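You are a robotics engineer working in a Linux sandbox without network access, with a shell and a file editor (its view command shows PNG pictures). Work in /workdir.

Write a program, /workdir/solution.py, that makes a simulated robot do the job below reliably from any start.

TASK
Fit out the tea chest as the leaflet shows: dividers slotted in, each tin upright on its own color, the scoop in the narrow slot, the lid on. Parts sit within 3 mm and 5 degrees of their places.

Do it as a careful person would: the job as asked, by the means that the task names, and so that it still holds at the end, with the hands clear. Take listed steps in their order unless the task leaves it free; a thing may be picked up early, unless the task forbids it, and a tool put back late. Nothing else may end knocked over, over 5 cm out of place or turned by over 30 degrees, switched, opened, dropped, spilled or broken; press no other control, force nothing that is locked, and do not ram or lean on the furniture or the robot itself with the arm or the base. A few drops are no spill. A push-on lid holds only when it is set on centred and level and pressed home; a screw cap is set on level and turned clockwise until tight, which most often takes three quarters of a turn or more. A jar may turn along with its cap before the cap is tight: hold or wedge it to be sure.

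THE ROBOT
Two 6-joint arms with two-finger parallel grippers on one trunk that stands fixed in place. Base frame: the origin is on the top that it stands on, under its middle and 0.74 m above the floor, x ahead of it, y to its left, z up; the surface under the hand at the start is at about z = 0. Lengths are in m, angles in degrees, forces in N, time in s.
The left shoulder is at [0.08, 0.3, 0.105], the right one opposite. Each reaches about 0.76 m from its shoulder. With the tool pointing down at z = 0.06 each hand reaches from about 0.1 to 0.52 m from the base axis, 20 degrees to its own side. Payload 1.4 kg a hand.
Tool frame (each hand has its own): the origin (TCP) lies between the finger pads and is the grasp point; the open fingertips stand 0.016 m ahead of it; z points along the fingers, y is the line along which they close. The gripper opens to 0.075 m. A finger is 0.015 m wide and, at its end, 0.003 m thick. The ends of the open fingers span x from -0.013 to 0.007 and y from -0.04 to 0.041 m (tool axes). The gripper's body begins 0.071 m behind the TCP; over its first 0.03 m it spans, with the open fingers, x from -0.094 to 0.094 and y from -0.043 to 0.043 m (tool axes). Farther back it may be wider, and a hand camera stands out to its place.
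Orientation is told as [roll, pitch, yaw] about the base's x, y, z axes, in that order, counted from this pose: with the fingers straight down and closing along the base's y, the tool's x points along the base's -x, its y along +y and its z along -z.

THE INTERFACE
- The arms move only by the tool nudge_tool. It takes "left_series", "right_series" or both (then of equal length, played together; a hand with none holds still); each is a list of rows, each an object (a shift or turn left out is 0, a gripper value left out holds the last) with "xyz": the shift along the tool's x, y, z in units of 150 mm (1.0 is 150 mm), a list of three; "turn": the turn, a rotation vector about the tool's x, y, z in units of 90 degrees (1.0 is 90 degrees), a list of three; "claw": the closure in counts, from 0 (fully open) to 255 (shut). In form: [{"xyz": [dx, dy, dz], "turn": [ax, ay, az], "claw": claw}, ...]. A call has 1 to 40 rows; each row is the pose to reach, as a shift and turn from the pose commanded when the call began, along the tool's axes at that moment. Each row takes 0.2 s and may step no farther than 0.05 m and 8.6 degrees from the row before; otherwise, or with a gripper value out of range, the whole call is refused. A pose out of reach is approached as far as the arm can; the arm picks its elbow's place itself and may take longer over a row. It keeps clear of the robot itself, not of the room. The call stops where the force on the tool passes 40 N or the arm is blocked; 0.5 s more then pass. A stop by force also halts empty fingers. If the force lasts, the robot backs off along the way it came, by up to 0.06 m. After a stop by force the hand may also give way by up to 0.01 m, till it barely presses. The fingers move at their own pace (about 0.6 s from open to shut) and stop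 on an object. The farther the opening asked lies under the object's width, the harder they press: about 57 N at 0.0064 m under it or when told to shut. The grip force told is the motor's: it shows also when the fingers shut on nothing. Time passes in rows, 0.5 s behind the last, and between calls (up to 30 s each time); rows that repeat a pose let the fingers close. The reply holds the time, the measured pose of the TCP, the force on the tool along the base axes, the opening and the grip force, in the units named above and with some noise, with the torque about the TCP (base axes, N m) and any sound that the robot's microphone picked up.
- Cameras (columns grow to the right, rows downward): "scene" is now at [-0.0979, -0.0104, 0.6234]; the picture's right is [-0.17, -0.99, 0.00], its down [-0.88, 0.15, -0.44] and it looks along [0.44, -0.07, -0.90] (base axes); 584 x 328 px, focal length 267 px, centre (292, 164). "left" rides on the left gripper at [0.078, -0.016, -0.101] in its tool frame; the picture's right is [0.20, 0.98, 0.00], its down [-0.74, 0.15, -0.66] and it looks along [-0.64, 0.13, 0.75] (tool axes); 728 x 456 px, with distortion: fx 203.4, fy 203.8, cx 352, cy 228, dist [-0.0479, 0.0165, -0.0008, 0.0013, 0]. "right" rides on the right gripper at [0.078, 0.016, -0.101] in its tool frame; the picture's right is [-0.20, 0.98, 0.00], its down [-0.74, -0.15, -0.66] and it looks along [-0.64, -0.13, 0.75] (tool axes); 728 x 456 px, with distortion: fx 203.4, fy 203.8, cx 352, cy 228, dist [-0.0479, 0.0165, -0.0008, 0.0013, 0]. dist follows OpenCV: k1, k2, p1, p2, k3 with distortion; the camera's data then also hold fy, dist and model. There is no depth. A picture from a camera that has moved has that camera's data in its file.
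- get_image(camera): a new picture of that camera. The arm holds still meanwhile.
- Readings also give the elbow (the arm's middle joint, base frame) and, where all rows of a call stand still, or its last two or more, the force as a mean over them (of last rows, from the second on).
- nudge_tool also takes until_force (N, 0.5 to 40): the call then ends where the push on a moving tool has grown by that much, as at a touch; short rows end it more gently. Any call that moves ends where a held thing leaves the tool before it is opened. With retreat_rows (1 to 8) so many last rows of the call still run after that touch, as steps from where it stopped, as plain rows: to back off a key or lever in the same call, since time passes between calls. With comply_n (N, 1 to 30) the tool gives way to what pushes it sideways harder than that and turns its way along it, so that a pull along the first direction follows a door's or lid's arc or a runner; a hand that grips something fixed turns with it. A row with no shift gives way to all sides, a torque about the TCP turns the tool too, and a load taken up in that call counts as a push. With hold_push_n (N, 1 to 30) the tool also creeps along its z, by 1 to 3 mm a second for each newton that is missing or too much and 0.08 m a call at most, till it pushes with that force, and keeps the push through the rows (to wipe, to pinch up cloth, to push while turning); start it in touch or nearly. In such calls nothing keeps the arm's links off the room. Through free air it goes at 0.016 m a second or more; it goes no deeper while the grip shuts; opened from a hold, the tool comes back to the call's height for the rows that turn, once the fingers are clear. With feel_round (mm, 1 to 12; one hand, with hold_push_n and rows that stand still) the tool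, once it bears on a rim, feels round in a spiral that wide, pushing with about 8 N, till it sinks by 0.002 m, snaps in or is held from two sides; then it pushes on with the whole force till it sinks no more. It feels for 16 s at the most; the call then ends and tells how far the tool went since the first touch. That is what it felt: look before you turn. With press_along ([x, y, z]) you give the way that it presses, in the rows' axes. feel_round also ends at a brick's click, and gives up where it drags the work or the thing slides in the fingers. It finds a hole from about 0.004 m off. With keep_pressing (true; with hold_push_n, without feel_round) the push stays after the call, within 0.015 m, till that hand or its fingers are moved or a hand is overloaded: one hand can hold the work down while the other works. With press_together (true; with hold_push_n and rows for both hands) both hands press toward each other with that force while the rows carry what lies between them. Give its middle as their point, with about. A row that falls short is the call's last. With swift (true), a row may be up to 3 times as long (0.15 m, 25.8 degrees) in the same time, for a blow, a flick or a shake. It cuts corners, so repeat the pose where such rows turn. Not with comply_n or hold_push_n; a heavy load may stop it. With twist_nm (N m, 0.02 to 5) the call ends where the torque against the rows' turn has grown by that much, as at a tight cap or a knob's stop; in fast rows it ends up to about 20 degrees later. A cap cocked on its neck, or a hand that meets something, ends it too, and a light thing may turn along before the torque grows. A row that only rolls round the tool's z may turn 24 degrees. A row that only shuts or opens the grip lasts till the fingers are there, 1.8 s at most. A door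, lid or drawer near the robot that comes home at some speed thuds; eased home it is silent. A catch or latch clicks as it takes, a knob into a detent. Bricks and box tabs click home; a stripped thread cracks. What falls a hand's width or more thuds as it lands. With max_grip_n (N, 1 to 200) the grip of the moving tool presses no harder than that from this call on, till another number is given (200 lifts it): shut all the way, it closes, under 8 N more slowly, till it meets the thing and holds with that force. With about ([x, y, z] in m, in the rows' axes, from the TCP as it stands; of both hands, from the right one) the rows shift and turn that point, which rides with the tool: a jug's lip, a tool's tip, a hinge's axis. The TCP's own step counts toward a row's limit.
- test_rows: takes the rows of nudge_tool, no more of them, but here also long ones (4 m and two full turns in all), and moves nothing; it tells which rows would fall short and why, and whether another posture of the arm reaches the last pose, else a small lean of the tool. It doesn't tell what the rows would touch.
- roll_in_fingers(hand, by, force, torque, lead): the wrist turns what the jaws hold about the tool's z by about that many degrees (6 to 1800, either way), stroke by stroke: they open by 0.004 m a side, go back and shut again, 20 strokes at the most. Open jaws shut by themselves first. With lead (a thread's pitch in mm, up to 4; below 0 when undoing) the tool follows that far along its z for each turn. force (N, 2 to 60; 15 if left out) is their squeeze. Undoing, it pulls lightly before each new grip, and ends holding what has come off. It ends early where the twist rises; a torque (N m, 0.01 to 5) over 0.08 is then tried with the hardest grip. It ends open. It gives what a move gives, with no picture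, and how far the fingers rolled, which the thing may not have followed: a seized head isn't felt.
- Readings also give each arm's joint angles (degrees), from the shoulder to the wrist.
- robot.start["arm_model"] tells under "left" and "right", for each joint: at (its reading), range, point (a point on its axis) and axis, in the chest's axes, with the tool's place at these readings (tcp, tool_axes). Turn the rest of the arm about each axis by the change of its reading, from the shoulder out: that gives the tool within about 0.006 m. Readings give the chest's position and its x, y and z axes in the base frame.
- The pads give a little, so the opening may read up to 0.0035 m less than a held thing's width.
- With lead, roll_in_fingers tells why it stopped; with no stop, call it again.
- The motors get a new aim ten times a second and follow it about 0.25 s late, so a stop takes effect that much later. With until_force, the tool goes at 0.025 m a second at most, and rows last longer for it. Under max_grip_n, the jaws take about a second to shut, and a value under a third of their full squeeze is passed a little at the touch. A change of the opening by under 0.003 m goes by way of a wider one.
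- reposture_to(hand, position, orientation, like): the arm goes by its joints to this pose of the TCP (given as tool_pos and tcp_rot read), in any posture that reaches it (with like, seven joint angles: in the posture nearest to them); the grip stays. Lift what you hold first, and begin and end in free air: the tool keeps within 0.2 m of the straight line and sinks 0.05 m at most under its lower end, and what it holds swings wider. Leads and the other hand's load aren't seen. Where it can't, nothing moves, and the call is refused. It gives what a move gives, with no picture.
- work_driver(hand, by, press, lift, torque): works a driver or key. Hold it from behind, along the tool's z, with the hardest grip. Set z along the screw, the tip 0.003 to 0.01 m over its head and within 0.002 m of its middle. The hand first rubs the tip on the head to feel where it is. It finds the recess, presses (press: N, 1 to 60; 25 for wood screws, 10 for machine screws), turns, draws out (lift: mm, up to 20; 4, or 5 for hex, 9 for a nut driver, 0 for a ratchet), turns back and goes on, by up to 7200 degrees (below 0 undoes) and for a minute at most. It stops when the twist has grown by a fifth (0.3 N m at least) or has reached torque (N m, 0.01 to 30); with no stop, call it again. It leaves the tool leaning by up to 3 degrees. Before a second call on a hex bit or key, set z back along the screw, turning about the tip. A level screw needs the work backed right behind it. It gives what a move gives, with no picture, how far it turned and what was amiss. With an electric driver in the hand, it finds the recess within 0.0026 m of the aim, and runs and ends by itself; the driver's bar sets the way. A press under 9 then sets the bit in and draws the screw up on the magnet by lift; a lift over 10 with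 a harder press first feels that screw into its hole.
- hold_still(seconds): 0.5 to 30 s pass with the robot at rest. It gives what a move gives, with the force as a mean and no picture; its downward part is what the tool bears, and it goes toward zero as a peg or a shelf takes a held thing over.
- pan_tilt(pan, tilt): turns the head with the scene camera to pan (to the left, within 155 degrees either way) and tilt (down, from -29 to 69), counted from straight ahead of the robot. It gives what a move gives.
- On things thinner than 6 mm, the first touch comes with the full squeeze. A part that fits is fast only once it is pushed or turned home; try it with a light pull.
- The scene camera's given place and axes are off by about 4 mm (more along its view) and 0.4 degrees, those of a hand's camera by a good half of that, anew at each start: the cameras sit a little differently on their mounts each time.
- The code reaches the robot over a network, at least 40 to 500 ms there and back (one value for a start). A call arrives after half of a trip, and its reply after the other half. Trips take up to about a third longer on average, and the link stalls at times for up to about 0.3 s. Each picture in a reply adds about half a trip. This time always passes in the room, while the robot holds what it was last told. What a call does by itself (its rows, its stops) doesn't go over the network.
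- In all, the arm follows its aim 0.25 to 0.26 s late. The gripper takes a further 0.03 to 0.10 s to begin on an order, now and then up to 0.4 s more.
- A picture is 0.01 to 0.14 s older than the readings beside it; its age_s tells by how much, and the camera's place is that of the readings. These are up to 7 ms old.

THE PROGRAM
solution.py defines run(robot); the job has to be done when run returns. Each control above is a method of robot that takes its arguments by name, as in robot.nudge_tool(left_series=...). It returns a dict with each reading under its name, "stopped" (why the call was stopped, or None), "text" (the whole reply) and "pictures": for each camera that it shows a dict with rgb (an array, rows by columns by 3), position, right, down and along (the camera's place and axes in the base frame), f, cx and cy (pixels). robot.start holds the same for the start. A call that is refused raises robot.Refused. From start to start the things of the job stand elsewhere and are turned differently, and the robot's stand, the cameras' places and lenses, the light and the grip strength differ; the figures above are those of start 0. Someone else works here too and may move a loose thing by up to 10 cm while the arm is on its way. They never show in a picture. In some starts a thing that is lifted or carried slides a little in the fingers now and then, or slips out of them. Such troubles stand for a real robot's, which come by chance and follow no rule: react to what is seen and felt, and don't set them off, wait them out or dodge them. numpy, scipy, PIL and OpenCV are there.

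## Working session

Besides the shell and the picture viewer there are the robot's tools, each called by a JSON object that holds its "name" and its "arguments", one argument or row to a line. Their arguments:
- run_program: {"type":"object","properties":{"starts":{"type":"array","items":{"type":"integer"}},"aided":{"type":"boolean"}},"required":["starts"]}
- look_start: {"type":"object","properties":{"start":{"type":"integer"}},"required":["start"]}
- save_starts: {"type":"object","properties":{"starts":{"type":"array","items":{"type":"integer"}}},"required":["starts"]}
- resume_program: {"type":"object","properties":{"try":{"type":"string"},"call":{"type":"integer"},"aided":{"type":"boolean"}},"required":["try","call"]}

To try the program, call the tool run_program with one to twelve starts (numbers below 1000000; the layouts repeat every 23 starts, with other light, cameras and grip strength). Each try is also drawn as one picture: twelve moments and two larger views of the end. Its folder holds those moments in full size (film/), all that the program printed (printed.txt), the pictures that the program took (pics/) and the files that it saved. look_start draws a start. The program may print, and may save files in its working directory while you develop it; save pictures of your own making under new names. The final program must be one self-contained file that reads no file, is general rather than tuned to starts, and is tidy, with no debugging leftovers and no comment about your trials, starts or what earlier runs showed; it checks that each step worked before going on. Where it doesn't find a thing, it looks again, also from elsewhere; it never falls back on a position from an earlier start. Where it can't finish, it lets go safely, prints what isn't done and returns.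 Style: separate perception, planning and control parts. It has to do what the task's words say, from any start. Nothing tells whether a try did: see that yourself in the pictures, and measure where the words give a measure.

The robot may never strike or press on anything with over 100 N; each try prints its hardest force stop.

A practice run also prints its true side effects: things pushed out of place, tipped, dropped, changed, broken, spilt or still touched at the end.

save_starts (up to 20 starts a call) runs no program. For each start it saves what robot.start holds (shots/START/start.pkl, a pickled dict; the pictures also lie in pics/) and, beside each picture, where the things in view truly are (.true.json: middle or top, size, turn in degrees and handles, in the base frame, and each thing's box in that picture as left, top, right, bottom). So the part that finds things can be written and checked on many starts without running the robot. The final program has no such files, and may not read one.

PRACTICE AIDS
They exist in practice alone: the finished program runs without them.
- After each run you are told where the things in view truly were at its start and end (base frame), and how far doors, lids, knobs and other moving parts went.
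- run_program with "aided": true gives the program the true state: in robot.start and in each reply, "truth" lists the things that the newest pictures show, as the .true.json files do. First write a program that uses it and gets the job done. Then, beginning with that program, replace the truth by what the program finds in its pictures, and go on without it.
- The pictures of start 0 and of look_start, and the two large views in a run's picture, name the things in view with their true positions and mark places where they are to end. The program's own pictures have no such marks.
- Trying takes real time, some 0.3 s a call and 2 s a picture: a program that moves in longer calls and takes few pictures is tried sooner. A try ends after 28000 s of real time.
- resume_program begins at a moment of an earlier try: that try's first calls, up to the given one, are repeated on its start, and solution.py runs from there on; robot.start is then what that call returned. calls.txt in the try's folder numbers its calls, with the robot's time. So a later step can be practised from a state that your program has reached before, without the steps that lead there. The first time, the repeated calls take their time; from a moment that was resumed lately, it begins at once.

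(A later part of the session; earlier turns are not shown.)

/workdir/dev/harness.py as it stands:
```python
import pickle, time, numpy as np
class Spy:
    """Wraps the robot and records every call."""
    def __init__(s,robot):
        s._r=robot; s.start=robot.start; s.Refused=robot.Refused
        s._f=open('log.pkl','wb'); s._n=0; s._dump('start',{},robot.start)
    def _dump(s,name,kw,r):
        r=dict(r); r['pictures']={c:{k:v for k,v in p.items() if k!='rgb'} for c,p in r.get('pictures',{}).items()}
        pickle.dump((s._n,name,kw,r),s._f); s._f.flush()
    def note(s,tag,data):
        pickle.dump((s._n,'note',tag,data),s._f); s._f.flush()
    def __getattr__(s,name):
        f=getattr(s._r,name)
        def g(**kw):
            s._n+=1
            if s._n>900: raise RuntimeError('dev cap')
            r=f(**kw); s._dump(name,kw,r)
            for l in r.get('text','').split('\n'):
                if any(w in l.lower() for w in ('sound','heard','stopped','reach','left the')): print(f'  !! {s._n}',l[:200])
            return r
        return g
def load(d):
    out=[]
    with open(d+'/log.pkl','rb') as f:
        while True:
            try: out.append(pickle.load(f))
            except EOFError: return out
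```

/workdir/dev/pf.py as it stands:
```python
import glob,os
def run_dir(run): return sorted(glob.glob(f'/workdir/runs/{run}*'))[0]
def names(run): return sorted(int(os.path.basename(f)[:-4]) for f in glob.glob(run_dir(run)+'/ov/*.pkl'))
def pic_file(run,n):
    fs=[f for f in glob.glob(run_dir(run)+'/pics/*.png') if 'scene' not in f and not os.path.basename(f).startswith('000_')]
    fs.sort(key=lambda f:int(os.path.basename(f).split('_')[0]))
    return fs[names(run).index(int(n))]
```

```bash
cd /workdir; ls runs/058_start406 runs/058_start406/film | head -40; cat runs/058_start406/printed.txt; head -5 runs/058_start406/calls.txt; cat dev/debug.py | head -80; cat dev/lib.py
```

```text
runs/058_start406:
calls.txt
film
film.png
pics
printed.txt
solution.py

runs/058_start406/film:
00_0s.png
01_22s.png
02_74s.png
03_112s.png
04_175s.png
05_224s.png
06_300s.png
07_382s.png
08_543s.png
09_686s.png
10_899s.png
11_973s.png
1 0.9 s reposture_to
2 8.8 s nudge_tool
3 9.7 s reposture_to
4 17.5 s nudge_tool
5 19.3 s pan_tilt
"""dev wrapper: runs the src program with logging and overlays"""
import lib, time, traceback, os, pickle
from lib import *
from harness import Spy
def go(robot, main=None):
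    out0=sys.stdout; sys.stdout=open("trace.txt","w",buffering=1)
    spy=Spy(robot); os.makedirs('ov',exist_ok=True); t0=time.time()
    pic0=Eyes.picture
    def picture(self,camera):
        p=self.robot.get_image(camera=camera)['pictures'][camera]; v=View(p); v.pic=p; v.cam=camera; v.name=f'{spy._n:03d}'; v.items=[]; return v
    Eyes.picture=picture
    last={}
    hv0=Eyes.hand_view
    def hand_view(self,arm):
        v=hv0(self,arm); rs=[o.robot for o in (self,*self.arms.values())]
        for o in (self,*self.arms.values()): o.robot=None
        ov,self.overview=self.overview,None
        pickle.dump((self,arm.side,{k:x for k,x in v.pic.items() if k!='rgb'}),open(f'ov/{v.name}.pkl','wb'))
        self.overview=ov
        for o in (self,*self.arms.values()): o.robot=spy
        return v
    Eyes.hand_view=hand_view
    def flush():
        v=last.pop('v',None)
        if v is not None and v.items:
            cv2.imwrite(f'ov/{v.name}.jpg',overlay(v,v.items,2,blocked=v.blocked),[1,88])
    def add(v,shape,T):
        if last.get('v') is not v: flush()
        last['v']=v; v.items.append((shape,T))
    m0=Eyes.measure
    def measure(self,view,thing,reach):
        f=m0(self,view,thing,reach); add(view,thing.shape,f.pose@np.eye(4)); view.items[-1]=(thing.shape,inverse(view.pose)@f.pose)
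        d=inverse(thing.pose)@f.pose
        print(f'    [{view.name}] {thing.name} r{reach} sup {f.support:.2f} n {f.points} d',(d[:3,3]*1000).round(1),np.degrees(turn_of(d)).round(1)); return f
    Eyes.measure=measure
    w0=Eyes.locate_within
    def locate_within(self,view,*a):
        if last.get('v') is not view: flush()
        last['v']=view; return w0(self,view,*a)
    Eyes.locate_within=locate_within
    lf0=Eyes.locate_fallen
    def locate_fallen(self,view,*a):
        if last.get('v') is not view: flush()
        last['v']=view; return lf0(self,view,*a)
    Eyes.locate_fallen=locate_fallen
    h0=Eyes.locate_held
    def locate_held(self,arm,view,*a,**k):
        try: return h0(self,arm,view,*a,**k)
        finally: add(view,arm.part.shape,inverse(view.pose)@arm.tool@arm.held)
    Eyes.locate_held=locate_held
    ov0=overlay
    def flush():
        v=last.pop('v',None)
        if v is not None and v.items:
            cv2.imwrite(f'ov/{v.name}.jpg',ov0(v,[(s,v.pose@T) for s,T in v.items],2),[1,88])
    try: (main or lib.run)(spy)
    except Exception: traceback.print_exc(file=sys.stdout)
    flush(); print("real time",round(time.time()-t0)); sys.stdout=out0

def resumed(robot,run,n):
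    """the job as it was when hand picture n was taken"""
    eyes,arm,v=replay(run,n)
    job=Job.__new__(Job); job.eyes=eyes; job.workplace=eyes.workplace; job.chest=eyes.workplace.chest; job.arms=eyes.arms
    for o in (eyes,*eyes.arms.values()): o.robot=robot
    job.planner=Planner(job.workplace,{s:a.linkage for s,a in eyes.arms.items()},lambda p: eyes.overview is None or eyes.is_bare(p))
    robot.start={'pictures':{arm.name:v.pic for arm in eyes.arms.values()}}
    return job,arm
"""dev: load the src parts as one module namespace"""
import glob, sys, types, pickle, json
sys.path.insert(0,'/workdir/dev')
def source(): return ''.join(l for f in sorted(glob.glob('/workdir/src/*.py')) for l in open(f) if '#DBG' not in l)
_ns={}
for _f in sorted(glob.glob('/workdir/src/*.py')): exec(compile(open(_f).read(),_f,'exec'),globals())
from harness import load
from pf import pic_file, names, run_dir
np.set_printoptions(precision=3,suppress=True,linewidth=200)
def read_pose(r,h): return pose(Rotation.from_euler('xyz',r[h+'_tcp_rot'],degrees=True).as_matrix()@TOOL_DOWN,r[h+'_tool_pos'])
def true_pose(t): return upright(t['centre'][0],t['centre'][1],t['foot_top_z'][0],t['yaw']*DEG)
def run_views(d):
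    L=load(d); fs=[f for f in sorted(glob.glob(d+'/pics/*.png'),key=lambda f:int(f.split('/')[-1].split('_')[0])) if not f.split('/')[-1].startswith('000_')]
    out=[]; last=None; i=0
    for n,name,kw,r in L:
        if name=='note': continue
        if 'left_tool_pos' in r: last=r
        if name=='get_image':
            c=kw['camera']; p=dict(r['pictures'][c]); p['rgb']=cv2.imread(fs[i])[:,:,::-1].copy(); v=View(p); v.name=fs[i].split('/')[-1][:-4]; v.cam=c; v.state=last; v.truth=r.get('truth'); v.pic=p; v.n=n
            if c!='scene': v.tool=read_pose(last,c); v.block_hand(v.tool,last[c+'_width'])
            out.append(v); i+=1
    return out
def overlay(v,items,scale=2,crop=None,blocked=None,gamma=1.0):
    im=(255*(v.pic['rgb'][:,:,::-1]/255.)**gamma).astype(np.uint8); im=cv2.resize(im,None,fx=scale,fy=scale,interpolation=cv2.INTER_CUBIC)
    b=v.blocked if blocked is None else blocked
    cs,_=cv2.findContours(cv2.resize(b,im.shape[1::-1],interpolation=cv2.INTER_NEAREST),cv2.RETR_LIST,cv2.CHAIN_APPROX_SIMPLE); cv2.drawContours(im,cs,-1,(255,128,0),1)
    allp=[]
    for shape,T in items:
        e=shape.edges[~hidden_by(shape.solids,shape.edges[:,:3],carry(inverse(T),v.pose[:3,3]))]; e=np.vstack([e,lump_outlines(v,shape,T)]); e=e[v.shows(carry(T,e[:,:3]),b)]
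        if not len(e): continue
        f,n,c=match_edges(v,e,T,1.5); u=v.pixels(carry(T,e[:,:3])); r=((u-f)*n).sum(1); allp.append(u)
        for p,x,k in zip(u,r,c):
            x0,y0=((p+0.5)*scale-0.5).round().astype(int); cv2.circle(im,(int(x0),int(y0)),1+(scale>3),(0,255,0) if abs(x)<0.7 and k>0.03 else (0,0,255),-1)
    if crop and allp:
        u=np.vstack(allp); c=(u.min(0)+u.max(0))/2; x0=int(np.clip(c[0]-crop[0]/2,0,v.size[0]-crop[0])*scale); y0=int(np.clip(c[1]-crop[1]/2,0,v.size[1]-crop[1])*scale); im=im[y0:y0+int(crop[1]*scale),x0:x0+int(crop[0]*scale)]
    elif crop: im=im[:int(crop[1]*scale),:int(crop[0]*scale)]
    im=im[::-1,::-1].copy() if v.cam!='scene' else im.copy()
    cv2.putText(im,v.name,(4,14),0,0.5,(0,255,255)); return im
def tile(ims,cols,out):
    ims=list(ims)
    while len(ims)%cols: ims.append(np.zeros_like(ims[0]))
    cv2.imwrite(out,np.vstack([np.hstack(ims[i:i+cols]) for i in range(0,len(ims),cols)]))
def shot(i,c):
    s=pickle.load(open(f'/workdir/shots/{i}/start.pkl','rb')); v=View(s['pictures'][c]); v.pic=s['pictures'][c]; v.cam=c; v.name=f'{i}{c}'; v.state=s
    v.truth=json.load(open(f'/workdir/shots/{i}/pics/000_{c}.true.json'))['things']
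    if c!='scene': v.tool=read_pose(s,c)
    return v
def multi(v,shape,guess,spread,n=12,seed=0,**kw):
    rng=np.random.default_rng(seed); best=None
    for k in range(n):
        f=fit_shape(v,shape,guess,spread,start=rng.normal(size=6)*np.array(spread)*0.6*(k>0),**kw)
        if best is None or f.points>best.points: best=f
    return best
def all_things(i):
    out=[]
    for c in ('scene','left','right'):
        for t in json.load(open(f'/workdir/shots/{i}/pics/000_{c}.true.json'))['things']:
            if not any(u['name']==t['name'] and u['centre']==t['centre'] for u in out): out.append(t)
    return out
def fill_truth(w,things):
    names={'tea chest':w.chest,'tea scoop':w.scoop,'tea chest lid':w.lid}
    for t in w.tins: names[t.name.replace(' tin',' tea tin')]=t
    for t in things:
        if t['name'] in names: names[t['name']].move_to(true_pose(t))
        if t['name']=='long divider': w.rest.move_to(true_pose(t)@inverse(upright(0,REST_PITCH,REST_TOP)))
        if t['name']=='leaflet' and abs(t['centre'][1])<0.4 and not w.leaflets: w.leaflets=[Leaflet()]; w.leaflets[0].pose=upright(t['centre'][0]-0.0965,t['centre'][1])

def replay(run,n):
    """eyes, arm, view as they were when hand picture n was taken"""
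    d=run_dir(run)
    eyes,side,p=pickle.load(open(f'{d}/ov/{n:03d}.pkl','rb')); arm=eyes.arms[side]
    p['rgb']=cv2.imread(pic_file(run,n))[:,:,::-1].copy()
    for a,b in zip(eyes.workplace.parts,Workplace().parts):
        for k,x in b.__dict__.items():
            if k not in('pose','contents','measured','refuted'): setattr(a,k,x)
    for a in eyes.arms.values():
        c=a.calibration
        for L in (c.nominal,c.linkage):
            for k,x in Linkage(a.side).__dict__.items(): L.__dict__.setdefault(k,x)
        if len(c.state)==9:
            k=[0,1,2,3,4,5,12,13,14]; st=np.zeros(15); st[k]=c.state; D=Calibration(a.side).doubt; D[np.ix_(k,k)]=c.doubt; c.state,c.doubt=st,D
    w=eyes.workplace
    for a in (w.chest,w.rest,*w.parts): a.__dict__.setdefault('measured',None)
    v=View(p); v.pic=p; v.cam=arm.name; v.name=f'{run}:{n}'; v.items=[]; v.pose=arm.tool@eyes.mounts[side]; v.block_hand(arm.tool,arm.width)
    return eyes,arm,v
```

View /workdir/runs/058_start406/film.png

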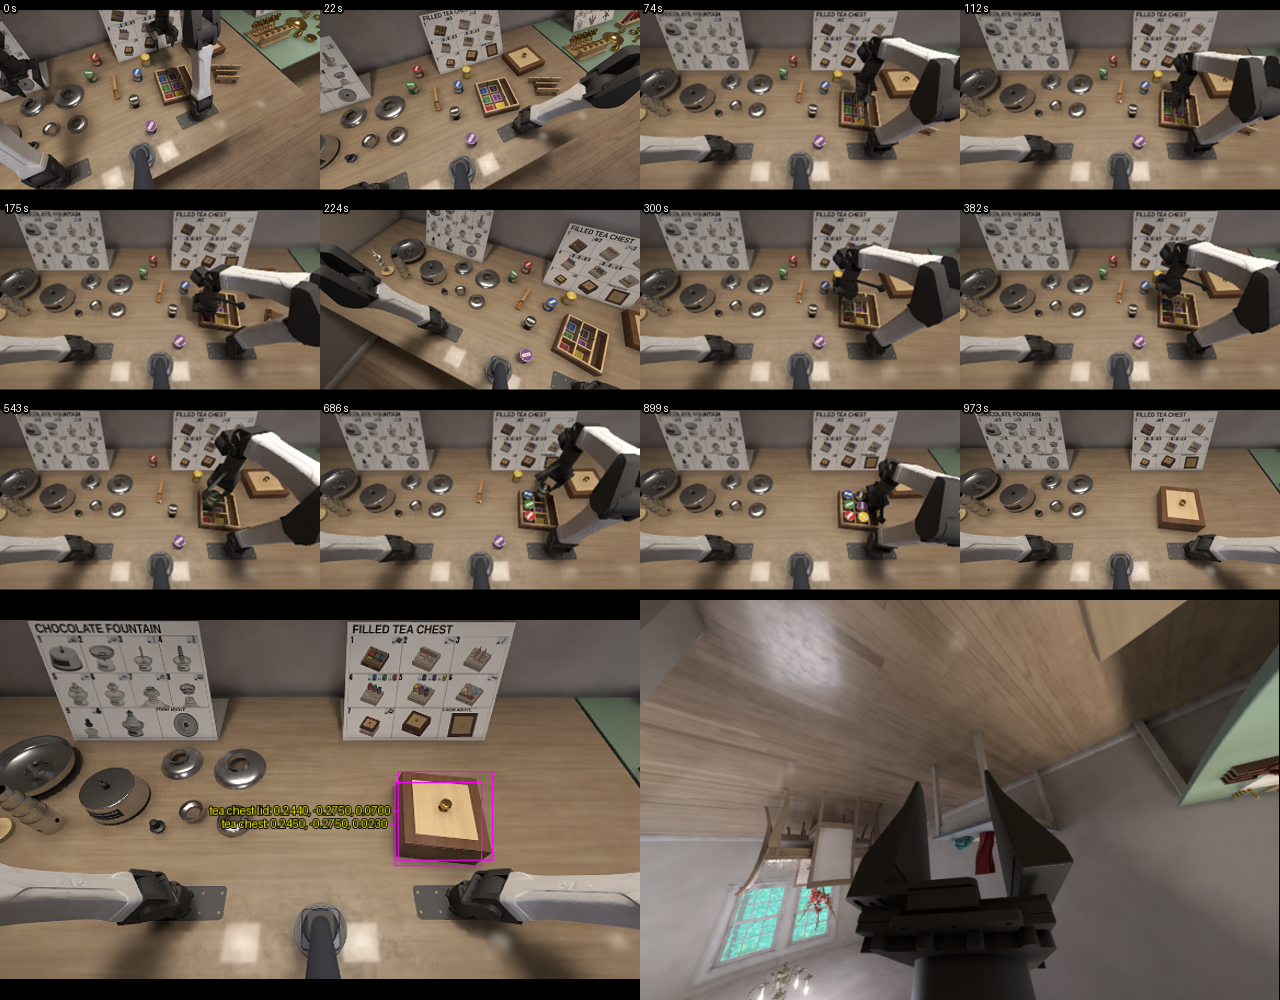

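```bash
cd /workdir; sed -n 1,135p runs/058_start406/calls.txt | awk '{printf "%s:%s:%s  ", $1,$2,$4}'; echo; ls runs/058_start406/pics | grep png | head -70 | tr '\n' ' '
```

```text
1:0.9:reposture_to  2:8.8:nudge_tool  3:9.7:reposture_to  4:17.5:nudge_tool  5:19.3:pan_tilt  6:19.5:get_image  7:21.4:pan_tilt  8:21.7:get_image  9:23.4:pan_tilt  10:23.6:get_image  11:52.5:nudge_tool  12:52.9:get_image  13:57.4:nudge_tool  14:57.7:get_image  15:59.8:nudge_tool  16:61.2:nudge_tool  17:61.5:get_image  18:64.0:nudge_tool  19:69.4:nudge_tool  20:69.7:get_image  21:74.5:nudge_tool  22:74.7:get_image  23:77.5:nudge_tool  24:77.7:get_image  25:86.6:nudge_tool  26:86.9:get_image  27:95.9:nudge_tool  28:96.1:get_image  29:105.2:nudge_tool  30:105.4:get_image  31:108.0:nudge_tool  32:108.2:get_image  33:110.2:nudge_tool  34:110.4:get_image  35:112.5:nudge_tool  36:115.1:nudge_tool  37:117.9:nudge_tool  38:118.1:get_image  39:123.8:nudge_tool  40:124.0:get_image  41:127.9:nudge_tool  42:128.2:get_image  43:130.1:nudge_tool  44:131.4:nudge_tool  45:131.7:get_image  46:134.2:nudge_tool  47:141.8:nudge_tool  48:142.1:get_image  49:144.6:nudge_tool  50:144.9:get_image  51:147.9:nudge_tool  52:148.1:get_image  53:157.1:nudge_tool  54:157.3:get_image  55:166.3:nudge_tool  56:166.5:get_image  57:168.9:nudge_tool  58:169.1:get_image  59:171.1:nudge_tool  60:171.3:get_image  61:172.9:nudge_tool  62:175.1:nudge_tool  63:177.6:nudge_tool  64:177.8:get_image  65:185.6:nudge_tool  66:185.8:get_image  67:188.4:nudge_tool  68:188.8:get_image  69:190.8:nudge_tool  70:192.2:nudge_tool  71:192.4:get_image  72:195.1:nudge_tool  73:202.9:nudge_tool  74:203.1:get_image  75:208.8:nudge_tool  76:217.6:nudge_tool  77:221.9:nudge_tool  78:223.5:pan_tilt  79:223.7:get_image  80:225.6:pan_tilt  81:225.8:get_image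  82:227.5:pan_tilt  83:227.8:get_image  84:240.3:nudge_tool  85:244.7:nudge_tool  86:244.9:get_image  87:249.3:nudge_tool  88:249.6:get_image  89:252.7:nudge_tool  90:252.9:get_image  91:262.1:nudge_tool  92:262.3:get_image  93:271.6:nudge_tool  94:271.8:get_image  95:281.0:nudge_tool  96:281.2:get_image  97:284.6:nudge_tool  98:284.8:get_image  99:288.0:nudge_tool  100:288.2:get_image  101:290.9:nudge_tool  102:291.2:get_image  103:300.2:nudge_tool  104:300.4:get_image  105:303.2:nudge_tool  106:303.5:get_image  107:306.7:nudge_tool  108:307.0:get_image  109:316.0:nudge_tool  110:316.2:get_image  111:325.2:nudge_tool  112:325.4:get_image  113:327.6:nudge_tool  114:327.8:get_image  115:331.1:nudge_tool  116:331.3:get_image  117:332.5:reposture_to  118:335.2:nudge_tool  119:335.5:get_image  120:344.5:nudge_tool  121:344.7:get_image  122:349.1:nudge_tool  123:349.4:get_image  124:352.4:nudge_tool  125:352.7:get_image  126:361.8:nudge_tool  127:362.0:get_image  128:371.1:nudge_tool  129:371.4:get_image  130:373.6:nudge_tool  131:373.8:get_image  132:377.5:nudge_tool  133:377.7:get_image  134:379.1:reposture_to  135:382.1:nudge_tool  
000_left.png 000_right.png 000_scene.png 008_scene.png 010_scene.png 012_scene.png 015_right.png 017_right.png 021_right.png 026_right.png 029_right.png 031_right.png 034_right.png 037_right.png 040_right.png 042_right.png 044_right.png 049_right.png 052_right.png 054_right.png 058_right.png 062_right.png 064_right.png 066_right.png 069_right.png 072_right.png 074_right.png 076_right.png 081_right.png 084_right.png 086_right.png 089_right.png 093_right.png 099_scene.png 101_scene.png 103_scene.png 107_right.png 109_right.png 111_right.png 114_right.png 116_right.png 119_right.png 121_right.png 123_right.png 125_right.png 128_right.png 130_right.png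 132_right.png 135_right.png 137_right.png 139_right.png 141_right.png 145_right.png 147_right.png 149_right.png 151_right.png 154_right.png 156_right.png 158_right.png 160_right.png 164_right.png 166_right.png 168_right.png 171_right.png 173_right.png 177_right.png 179_right.png 181_right.png 184_right.png 188_right.png 
```

```bash
cd /workdir; cat src/4_control.py
```

```text
# ======================================================================================
# Control
# ======================================================================================


class Setback(Exception):
    """A step didn't go as it should."""


class Lost(Setback):
    """A thing isn't where it was thought to be."""

    def __init__(self, thing, trouble="isn't where it was"):
        super().__init__(f"the {thing.name} {trouble}")
        self.thing = thing


class BadGrip(Setback):
    """The part in the hand had better be taken anew."""


class Arm:
    """Moves one arm.  Its aim runs ahead of its readings by a lag, which friction causes."""

    FRICTION = np.radians([0.1, 0.25, 0.2, 0.33, 0.42, 0.46])
    SLACK = np.radians([0.9, 1.2, 1.0, 1.6, 1.6, 2.2])
    STIFFNESS = np.array([80, 80, 80, 12, 10, 10])
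    OPEN = 0.075

    def __init__(self, robot, side):
        self.robot, self.side, self.name = robot, side, "left" if side > 0 else "right"
        self.calibration = Calibration(side)
        self.nominal, self.linkage = self.calibration.nominal, self.calibration.linkage
        self.lag, self.heading = np.zeros(6), np.ones(6)
        self.part = self.held = None      # what it holds, and that part's pose in the tool frame
        self.survey = None      # readings, and the chest's pose in the tool frame at them
        self.note(robot.start)
        self.aim, self.aim_known = self.reading, False

    @property
    def joints(self):
        return self.calibration.joints(self.reading)

    @property
    def intended(self):
        """The pose that the present aim stands for."""
        return self.linkage.tool(self.calibration.joints(self.aim - self.lag))

    @property
    def tool(self):
        return self.linkage.tool(self.joints)

    @property
    def surveyed_chest(self):
        """Near the posture of the survey, this is exact with respect to the hand."""
        reading, in_tool = self.survey
        return self.linkage.tool(self.calibration.joints(reading)) @ in_tool

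    @property
    def load(self):
        """Points on what it holds, in the tool frame."""
        return None if self.part is None else self.part.outline(self.held)

    @property
    def is_empty(self):
        return self.part is None or self.width < self.part.width - 0.004

    def note(self, reply):
        rotation = Rotation.from_euler("xyz", reply[self.name + "_tcp_rot"], degrees=True).as_matrix()
        self.reading = self.nominal.posture(pose(rotation @ TOOL_DOWN, reply[self.name + "_tool_pos"]))
        self.width = reply[self.name + "_width"]

    def regain_aim(self):
        """Steps count from the arm's aim.  At first and after a stop, that is set in absolute terms."""
        if self.aim_known:
            return
        joints = self.nominal.raised(self.reading, 0.01)
        tool = self.nominal.tool(joints)
        angles = Rotation.from_matrix(tool[:3, :3] @ TOOL_DOWN).as_euler("xyz", degrees=True)
        try:
            self.note(self.robot.reposture_to(hand=self.name, position=tool[:3, 3].tolist(),
                                              orientation=angles.tolist()))
            self.aim = joints
        except self.robot.Refused:
            self.aim = self.reading
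        self.aim_known, self.lag = True, self.heading * self.FRICTION

    def send(self, aims, opening=None, **options):
        """Runs through aims for the joints, one a row."""
        if self.nominal.leeway(np.array(aims)).min() < -4 * DEG:
            self.linkage.barred.append(self.joints)
            raise BadGrip(f"a place is out of the {self.name} arm's reach")
        for first in range(0, len(aims), 40):
            chunk = np.clip(aims[first:first + 40], self.nominal.limits[0] + DEG, self.nominal.limits[1] - DEG)
            print("   CLIPPED", np.degrees(np.abs(chunk - aims[first:first + 40]).max(0)).round(1)) if np.abs(chunk - aims[first:first + 40]).max() > 0.5 * DEG else None  #DBG
            steps = inverse(self.nominal.tool(self.aim)) @ self.nominal.tools(chunk)
            rows = [{"xyz": (step[:3, 3] / 0.15).tolist(), "turn": (turn_of(step) / (90 * DEG)).tolist()}
                    for step in steps]
            if opening is not None:
                rows[0]["claw"] = int(np.clip(round(255 * (1 - opening / self.OPEN)), 0, 255))
            try:
                reply = self.robot.nudge_tool(**{self.name + "_series": rows}, **options)
            except self.robot.Refused as refusal:
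                raise Setback(f"a move of the {self.name} arm was refused: {refusal}") from refusal
            self.note(reply)
            self.aim = chunk[-1]
            if reply["stopped"] or "out of reach" in reply["text"]:
                self.aim, self.aim_known, self.lag = self.reading, False, np.zeros(6)
                if not reply["stopped"]:
                    self.linkage.barred.append(self.joints)
                if "until_force" not in options or not reply["stopped"]:
                    raise Setback(f"the {self.name} arm was stopped: {reply['stopped'] or 'out of reach'}")
                print("   touch:", reply["stopped"])  #DBG
                break
        if self.part is not None and self.is_empty:
            raise Setback(f"the {self.part.name} slipped out")

    def aim_for(self, joints):
        return self.calibration.reading(joints) + self.lag

    def set_fingers(self, opening):
        self.send([self.aim] * 2, opening)

    def let_go(self, opening, rise):
        self.part = None
        self.set_fingers(opening)
        self.glide(shifted(self.tool, rise * Z))

    def head(self, heading):
        """Shifts the lag of the joints that turn back, to help them over their friction."""
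        self.lag = self.lag + (heading - self.heading) * self.FRICTION
        self.heading = heading

    def follow(self, path, opening):
        """Goes along postures in free air, and closes in on the last."""
        self.lag = self.heading * self.FRICTION
        self.close_in(self.linkage.tool(path[-1]), path[1:-1], opening, 0.75)

    def close_in(self, goal, lead=(), opening=None, learning=0.4):
        """Comes down to a pose with each joint from the same side as before, so that friction
        and play leave the same error each time, and that error is allowed for."""
        self.regain_aim()
        joints = self.linkage.posture(goal)
        rise = self.linkage.raised(joints, 0.008) - joints
        self.head(np.where([0, 1, 1, 1, 0, 0] * rise > 0, -1, 1))
        aim, back = self.aim_for(joints), -self.heading * np.maximum(np.abs(rise), self.SLACK)
        rows = paced(self.linkage, [self.aim, *[self.aim_for(row) + back for row in lead], aim + back],
                     0.03 if self.part else 0.042)[1:]
        self.send([*rows, *[aim + share * back for share in (1, 0.5, 0.2, 0, 0, 0)]], opening)
        self.lag = self.lag + learning * (self.aim - self.reading - self.lag)

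    def glide(self, *goals, stride=0.008, **options):
        """Goes straight from pose to pose."""
        aims = []
        for start, goal in zip((self.intended, *goals), goals):
            line = np.array([blend(start, goal, share) for share in np.linspace(0, 1, 9)])
            joints = paced(self.linkage, self.linkage.postures(line), stride)
            for before, after in zip(joints, joints[1:]):
                self.head(np.where(np.abs(after - before) > 0.04 * DEG, np.sign(after - before), self.heading))
                aims.append(self.aim_for(after))
        self.send(aims + aims[-1:], **options)

    def weave(self, goals, pushes, point):
        """Runs through poses that go to and fro, which frees the joints of their lag.  At each, a
        point of the tool also pushes with a force on whatever holds it back."""
        self.lag, self.heading = np.zeros(6), np.zeros(6)
        aims = []
        for joints, push in zip(self.linkage.postures(np.array(goals)), pushes):
            places = spread_over(self.linkage.tools(joints + 1e-4 * np.eye(7, 6)), point[None])[:, 0]
            aims.append(self.aim_for(joints) + (places[:6] - places[6]) @ push / 1e-4 / self.STIFFNESS)
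        self.send(aims)

    def rise(self, height):
        """Goes straight up, as far as the wrist lets it."""
        self.glide(self.linkage.tool(self.linkage.raised(self.joints, height)))


class Fitting:
    """Steers the part in a hand into its seat, by that hand's camera.  Heights count from the seat."""

    ATTEMPTS, HOVER = 5, 0.0012
    FIRST_STEP, SLACK = 0.008, 0.004      # how far it goes in at first, and by how much it may seem to fall short

    def __init__(self, arm, eyes, chest, seat):
        self.arm, self.eyes, self.chest, self.seat, self.part = arm, eyes, chest, seat, arm.part
        self.seen = chest.pose
        outline = self.part.outline(upright())
        self.foot = outline[outline[:, 2] < 0.001]

    def check_grip(self):
        view = self.eyes.hand_view(self.arm)
        if not self.eyes.locate_held(self.arm, view):
            raise BadGrip(f"the {self.part.name} can't be seen in the fingers")
        return view

    def look(self):
        self.seen = self.eyes.locate(self.arm, self.check_grip(), self.chest)

    def glance(self):
        """Looks while the part is in the chest.  What is hidden then is taken to be as it was."""
        view = self.eyes.hand_view(self.arm)
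        self.eyes.locate_held(self.arm, view)
        try:
            self.seen = self.eyes.locate(self.arm, view, self.chest, NEARBY)
        except Lost:
            self.seen = self.chest.pose
            print("   blind")  #DBG

    def report(self, tag, height):  #DBG
        e = inverse(self.seen @ shifted(self.seat, height * Z)) @ self.arm.tool @ self.arm.held  #DBG
        print("  ", tag, (e[:3, 3] * 1000).round(2), np.degrees(turn_of(e)).round(2), "top", round((self.errors()[:, 2].max() - height) * 1000, 1), "chest", (self.chest.pose[:2, 3] * 1000).round(1), round(yaw_of(self.chest.pose) / DEG, 1))  #DBG

    def goal(self, height):
        return self.seen @ shifted(self.seat, height * Z) @ inverse(self.arm.held)

    def offset(self):
        """The part's pose, counted from its seat."""
        return inverse(self.seen @ self.seat) @ self.arm.tool @ self.arm.held

    def errors(self):
        """How far the points of the part's foot are from their places, along the part's axes."""
        return carry(self.offset(), self.foot) - self.foot

    def has_sunk(self, height):
        self.glance()
        self.report("sink %.0f" % (height * 1000), height)  #DBG
        return self.errors()[:, 2].max() < height + self.SLACK

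    def line_up(self, goal):
        """Comes to a pose over the mouth; goal gives that pose by what was seen last."""
        for _ in range(5):
            self.arm.close_in(goal())
            self.look()
            self.report("line", self.part.depth + 0.006)  #DBG
            if stray(carry(self.arm.held, self.foot), self.arm.tool, goal()) < self.part.play:
                break

    def enter(self, attempt):
        self.line_up(lambda: self.goal(self.part.depth + 0.006))
        return self.sink(self.part.depth - self.FIRST_STEP, 0.002)

    def sink(self, height, stride=0.004):
        self.arm.glide(self.goal(height), stride=stride, until_force=20)
        return self.has_sunk(height)

    def go_down(self):
        """Lowers the part to just above the floor, and shifts it to the middle of its seat.  It is let
        go there, as a last move down would take it off the middle again."""
        if not self.sink(self.HOVER):
            return False
        for _ in range(8):
            error = self.offset()[:3, 3] - self.HOVER * Z
            if np.linalg.norm(error[:2]) < 0.0012 and error[2] < 0.0012:
                break
            self.arm.glide(shifted(self.arm.intended, -0.7 * (self.seen @ self.seat)[:3, :3] @ error), stride=0.002)
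            self.glance()
            self.report("centre", self.HOVER)  #DBG
        return True

    def lift_out(self):
        """Levels the part where it is, so that it can't jam, and draws it out."""
        self.arm.glide(self.goal(self.errors()[:, 2].max()), self.goal(self.part.depth + 0.016), stride=0.004)
        self.look()

    def insert(self):
        self.arm.close_in(self.goal(self.part.depth + 0.022))
        self.look()
        for attempt in range(self.ATTEMPTS):
            if self.enter(attempt) and self.go_down():
                return
            self.lift_out()
        raise BadGrip(f"the {self.part.name} doesn't go in")


class ScoopFitting(Fitting):
    """In the shade of the slot, the scoop's handle tells little of its slant."""

    FIRST_STEP, SLACK = 0.018, 0.011


class DividerFitting(Fitting):
    """The joints stick and slip by more than the play of a groove, so the grooves have to guide.
    The near end dips into the chest and feels along the wall for its groove.  While it stays
    pressed in there, the far end comes down and wags till it drops into its own."""

    ATTEMPTS = 9
    DIP, LIFT, BACK, PUSH = 0.0075, 0.013, 0.007, 1.35
    WAGS = [(0.003, -0.0055, 0.009), (0.002, -0.0075, 0.009), (0.003, -0.006, 0.012)]      # from, to, how wide

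    way = upright()      # turns the near end of the divider to its x axis

    def slanted(self, near, far, along, across=0.0, wag=0.0):
        """The tool's pose with the divider's ends at two heights over the rim."""
        half = self.part.half_length
        slant = turn(wag / (2 * half) * Z) @ turn(np.arcsin((far - near) / (2 * half)) * Y)
        return (self.seen @ self.seat @ self.way @ pose(slant, [half + along, across, self.part.depth + near])
                @ upright(-half) @ self.way @ inverse(self.arm.held))

    def poised(self):
        return self.slanted(0.006, 0.024, -self.BACK)

    def choose_ends(self, attempt):
        """The wrist yields best at the camera's side, so that end is mostly left to be the far one."""
        yaws = (np.pi, 0) if (self.arm.held[0, 0] > 0) == (attempt % 3 < 2) else (0, np.pi)
        for yaw in yaws:
            self.way = upright(yaw=yaw)
            if self.arm.linkage.leeway(self.arm.linkage.posture(self.poised())) > 2 * DEG:
                print("   END", "REV" if (self.arm.held @ self.way)[0, 0] < 0 else "cam", round(self.arm.linkage.leeway(self.arm.linkage.posture(self.poised())) / DEG), "pitch", round(np.arcsin(self.arm.held[0, 2]) / DEG, 1))  #DBG
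                return
        raise BadGrip(f"the {self.part.name} can't be slanted over the chest")

    def feel(self, stages, cycles):
        """Weaves through stages: a share of the time, the first three arguments of slanted, the
        amplitudes of the other two, and the push toward the near end.  Tells how far both ends
        then are from their places at the rim."""
        shares = np.linspace(0, 1, 41)[1:]
        steps = np.column_stack([np.interp(shares, np.array(stages)[:, 0], column)
                                 for column in np.array(stages).T[1:]])
        steps[:, 3:5] *= np.sin(2 * np.pi * cycles * shares)[:, None]
        ends = np.outer([1, -1], self.part.half_length * X)
        self.arm.weave([self.slanted(*step[:5]) for step in steps],
                       steps[:, 5:] * (self.seen @ self.seat @ self.way)[:3, 0],
                       carry(self.arm.held @ self.way, ends[0]))
        self.glance()
        print("   ends", *((carry(self.way @ self.offset() @ self.way, ends) - ends - self.part.depth * Z) * 1000).round(1), "roll", round(turn_of(self.offset())[0] / DEG, 1), "chest", (self.chest.pose[:2, 3] * 1000).round(1))  #DBG
        return carry(self.way @ self.offset() @ self.way, ends) - ends - self.part.depth * Z

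    @staticmethod
    def is_in(end):
        return end[2] < (-0.002 if abs(end[1]) < 0.0016 else -0.0035)

    def enter(self, attempt):
        dip, lift, back, push = -self.DIP, self.LIFT, -self.BACK, self.PUSH
        sweep = min(0.008 + 0.001 * attempt, 0.012)
        self.choose_ends(attempt)
        self.line_up(self.poised)
        near, far = self.feel([(0.0, 0.006, 0.024, back, 0, 0, 0), (0.15, dip, lift, back, 0, 0, 0),
                               (0.33, dip, lift, 0, 0.004, 0, 0.4 * push), (0.8, dip, lift, 0, sweep, 0, push),
                               (0.95, dip, lift, 0, 0, 0, push)], 4 * (-1) ** attempt)
        if abs(near[1]) > 0.002 or near[0] > 0.003 or near[2] > -0.003:
            return False
        dip, sag = dip + 0.7 * (dip - near[2]), 0.7 * (lift - far[2])
        for high, low, wag in self.WAGS:
            near, far = self.feel([(0.0, dip, far[2] + sag, 0, 0, 0, push), (0.1, dip, high + sag, 0, 0, wag, push),
                                   (0.85, dip, low + sag, 0, 0, wag, push), (1.0, dip, low + sag, 0, 0, 0, push)],
                                  3 * (-1) ** attempt)
            if abs(near[1]) > 0.002 or self.is_in(far):
                break
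        return self.is_in(near) and self.is_in(far)

    def go_down(self):
        if not (self.sink(0.012) and self.sink(0.002)):
            return False
        self.arm.glide(shifted(self.arm.intended, -(self.offset()[2, 3] + 0.001) * Z), stride=0.002)
        return True


class LidFitting(Fitting):
    """The lid hides the chest from the hand's camera, so it is set on by touch: one corner dips
    outside the chest's lip and is drawn against it, and then the lid is laid flat."""

    POISED = (0.02, 0.006, 4)      # height, shift toward that corner, and tilt in degrees
    STAGES = [(0.0095, 0.006, 4), (0.0095, -0.0055, 4.5), (0.002, -0.0055, 0), (-0.003, -0.002, 0)]

    def look(self):
        self.check_grip()
        self.seen = self.arm.surveyed_chest

    def dipped(self, corner, height, outward, tilt):
        dip = pose(turn(tilt * DEG * np.cross(Z, corner)), self.seat[:3, 3] + height * Z + outward * corner)
        return self.seen @ dip @ pose(self.seat[:3, :3]) @ inverse(self.arm.held)

    def choose_corner(self):
        """Of the corners that the arm can dip with ease, each is tried in turn."""
        linkage, ways = self.arm.linkage, [turn(yaw * DEG * Z) @ X for yaw in (45, 225, 135, 315)]
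        leeways = [linkage.leeway(linkage.posture(self.dipped(way, *self.POISED))) for way in ways]
        easy = [way for way, leeway in zip(ways, leeways) if leeway >= min(10 * DEG, max(leeways))]
        print("   corners", np.degrees(leeways).round())  #DBG
        return easy[self.part.tries % len(easy)]

    def insert(self):
        self.arm.close_in(self.goal(self.part.depth + 0.012))
        self.look()
        corner = self.choose_corner()
        for _ in range(2):
            self.arm.close_in(self.dipped(corner, *self.POISED))
        self.look()
        self.report("hover", 0.02)  #DBG
        if self.offset()[2, 3] > self.POISED[0] + 0.006:
            raise BadGrip("the lid doesn't go over the tins")
        for stage in self.STAGES:
            self.arm.glide(self.dipped(corner, *stage), stride=0.002)
            self.report("stage", 0)  #DBG
```

```bash
cd /workdir/runs/058_start406/pics; python3 -c "
import cv2,numpy as np
fs=['084_right','086_right','089_right','093_right']
ims=[cv2.imread(f+'.png')[::-1,::-1] for f in fs]
a=np.vstack([np.hstack(ims[:2]),np.hstack(ims[2:])])
s=[cv2.resize(cv2.imread(f+'.png'),(728,409)) for f in ['010_scene','101_scene']]
cv2.imwrite('/workdir/view/a.png',np.vstack([a,np.hstack(s)]))
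"
```

```text
(no output)
```

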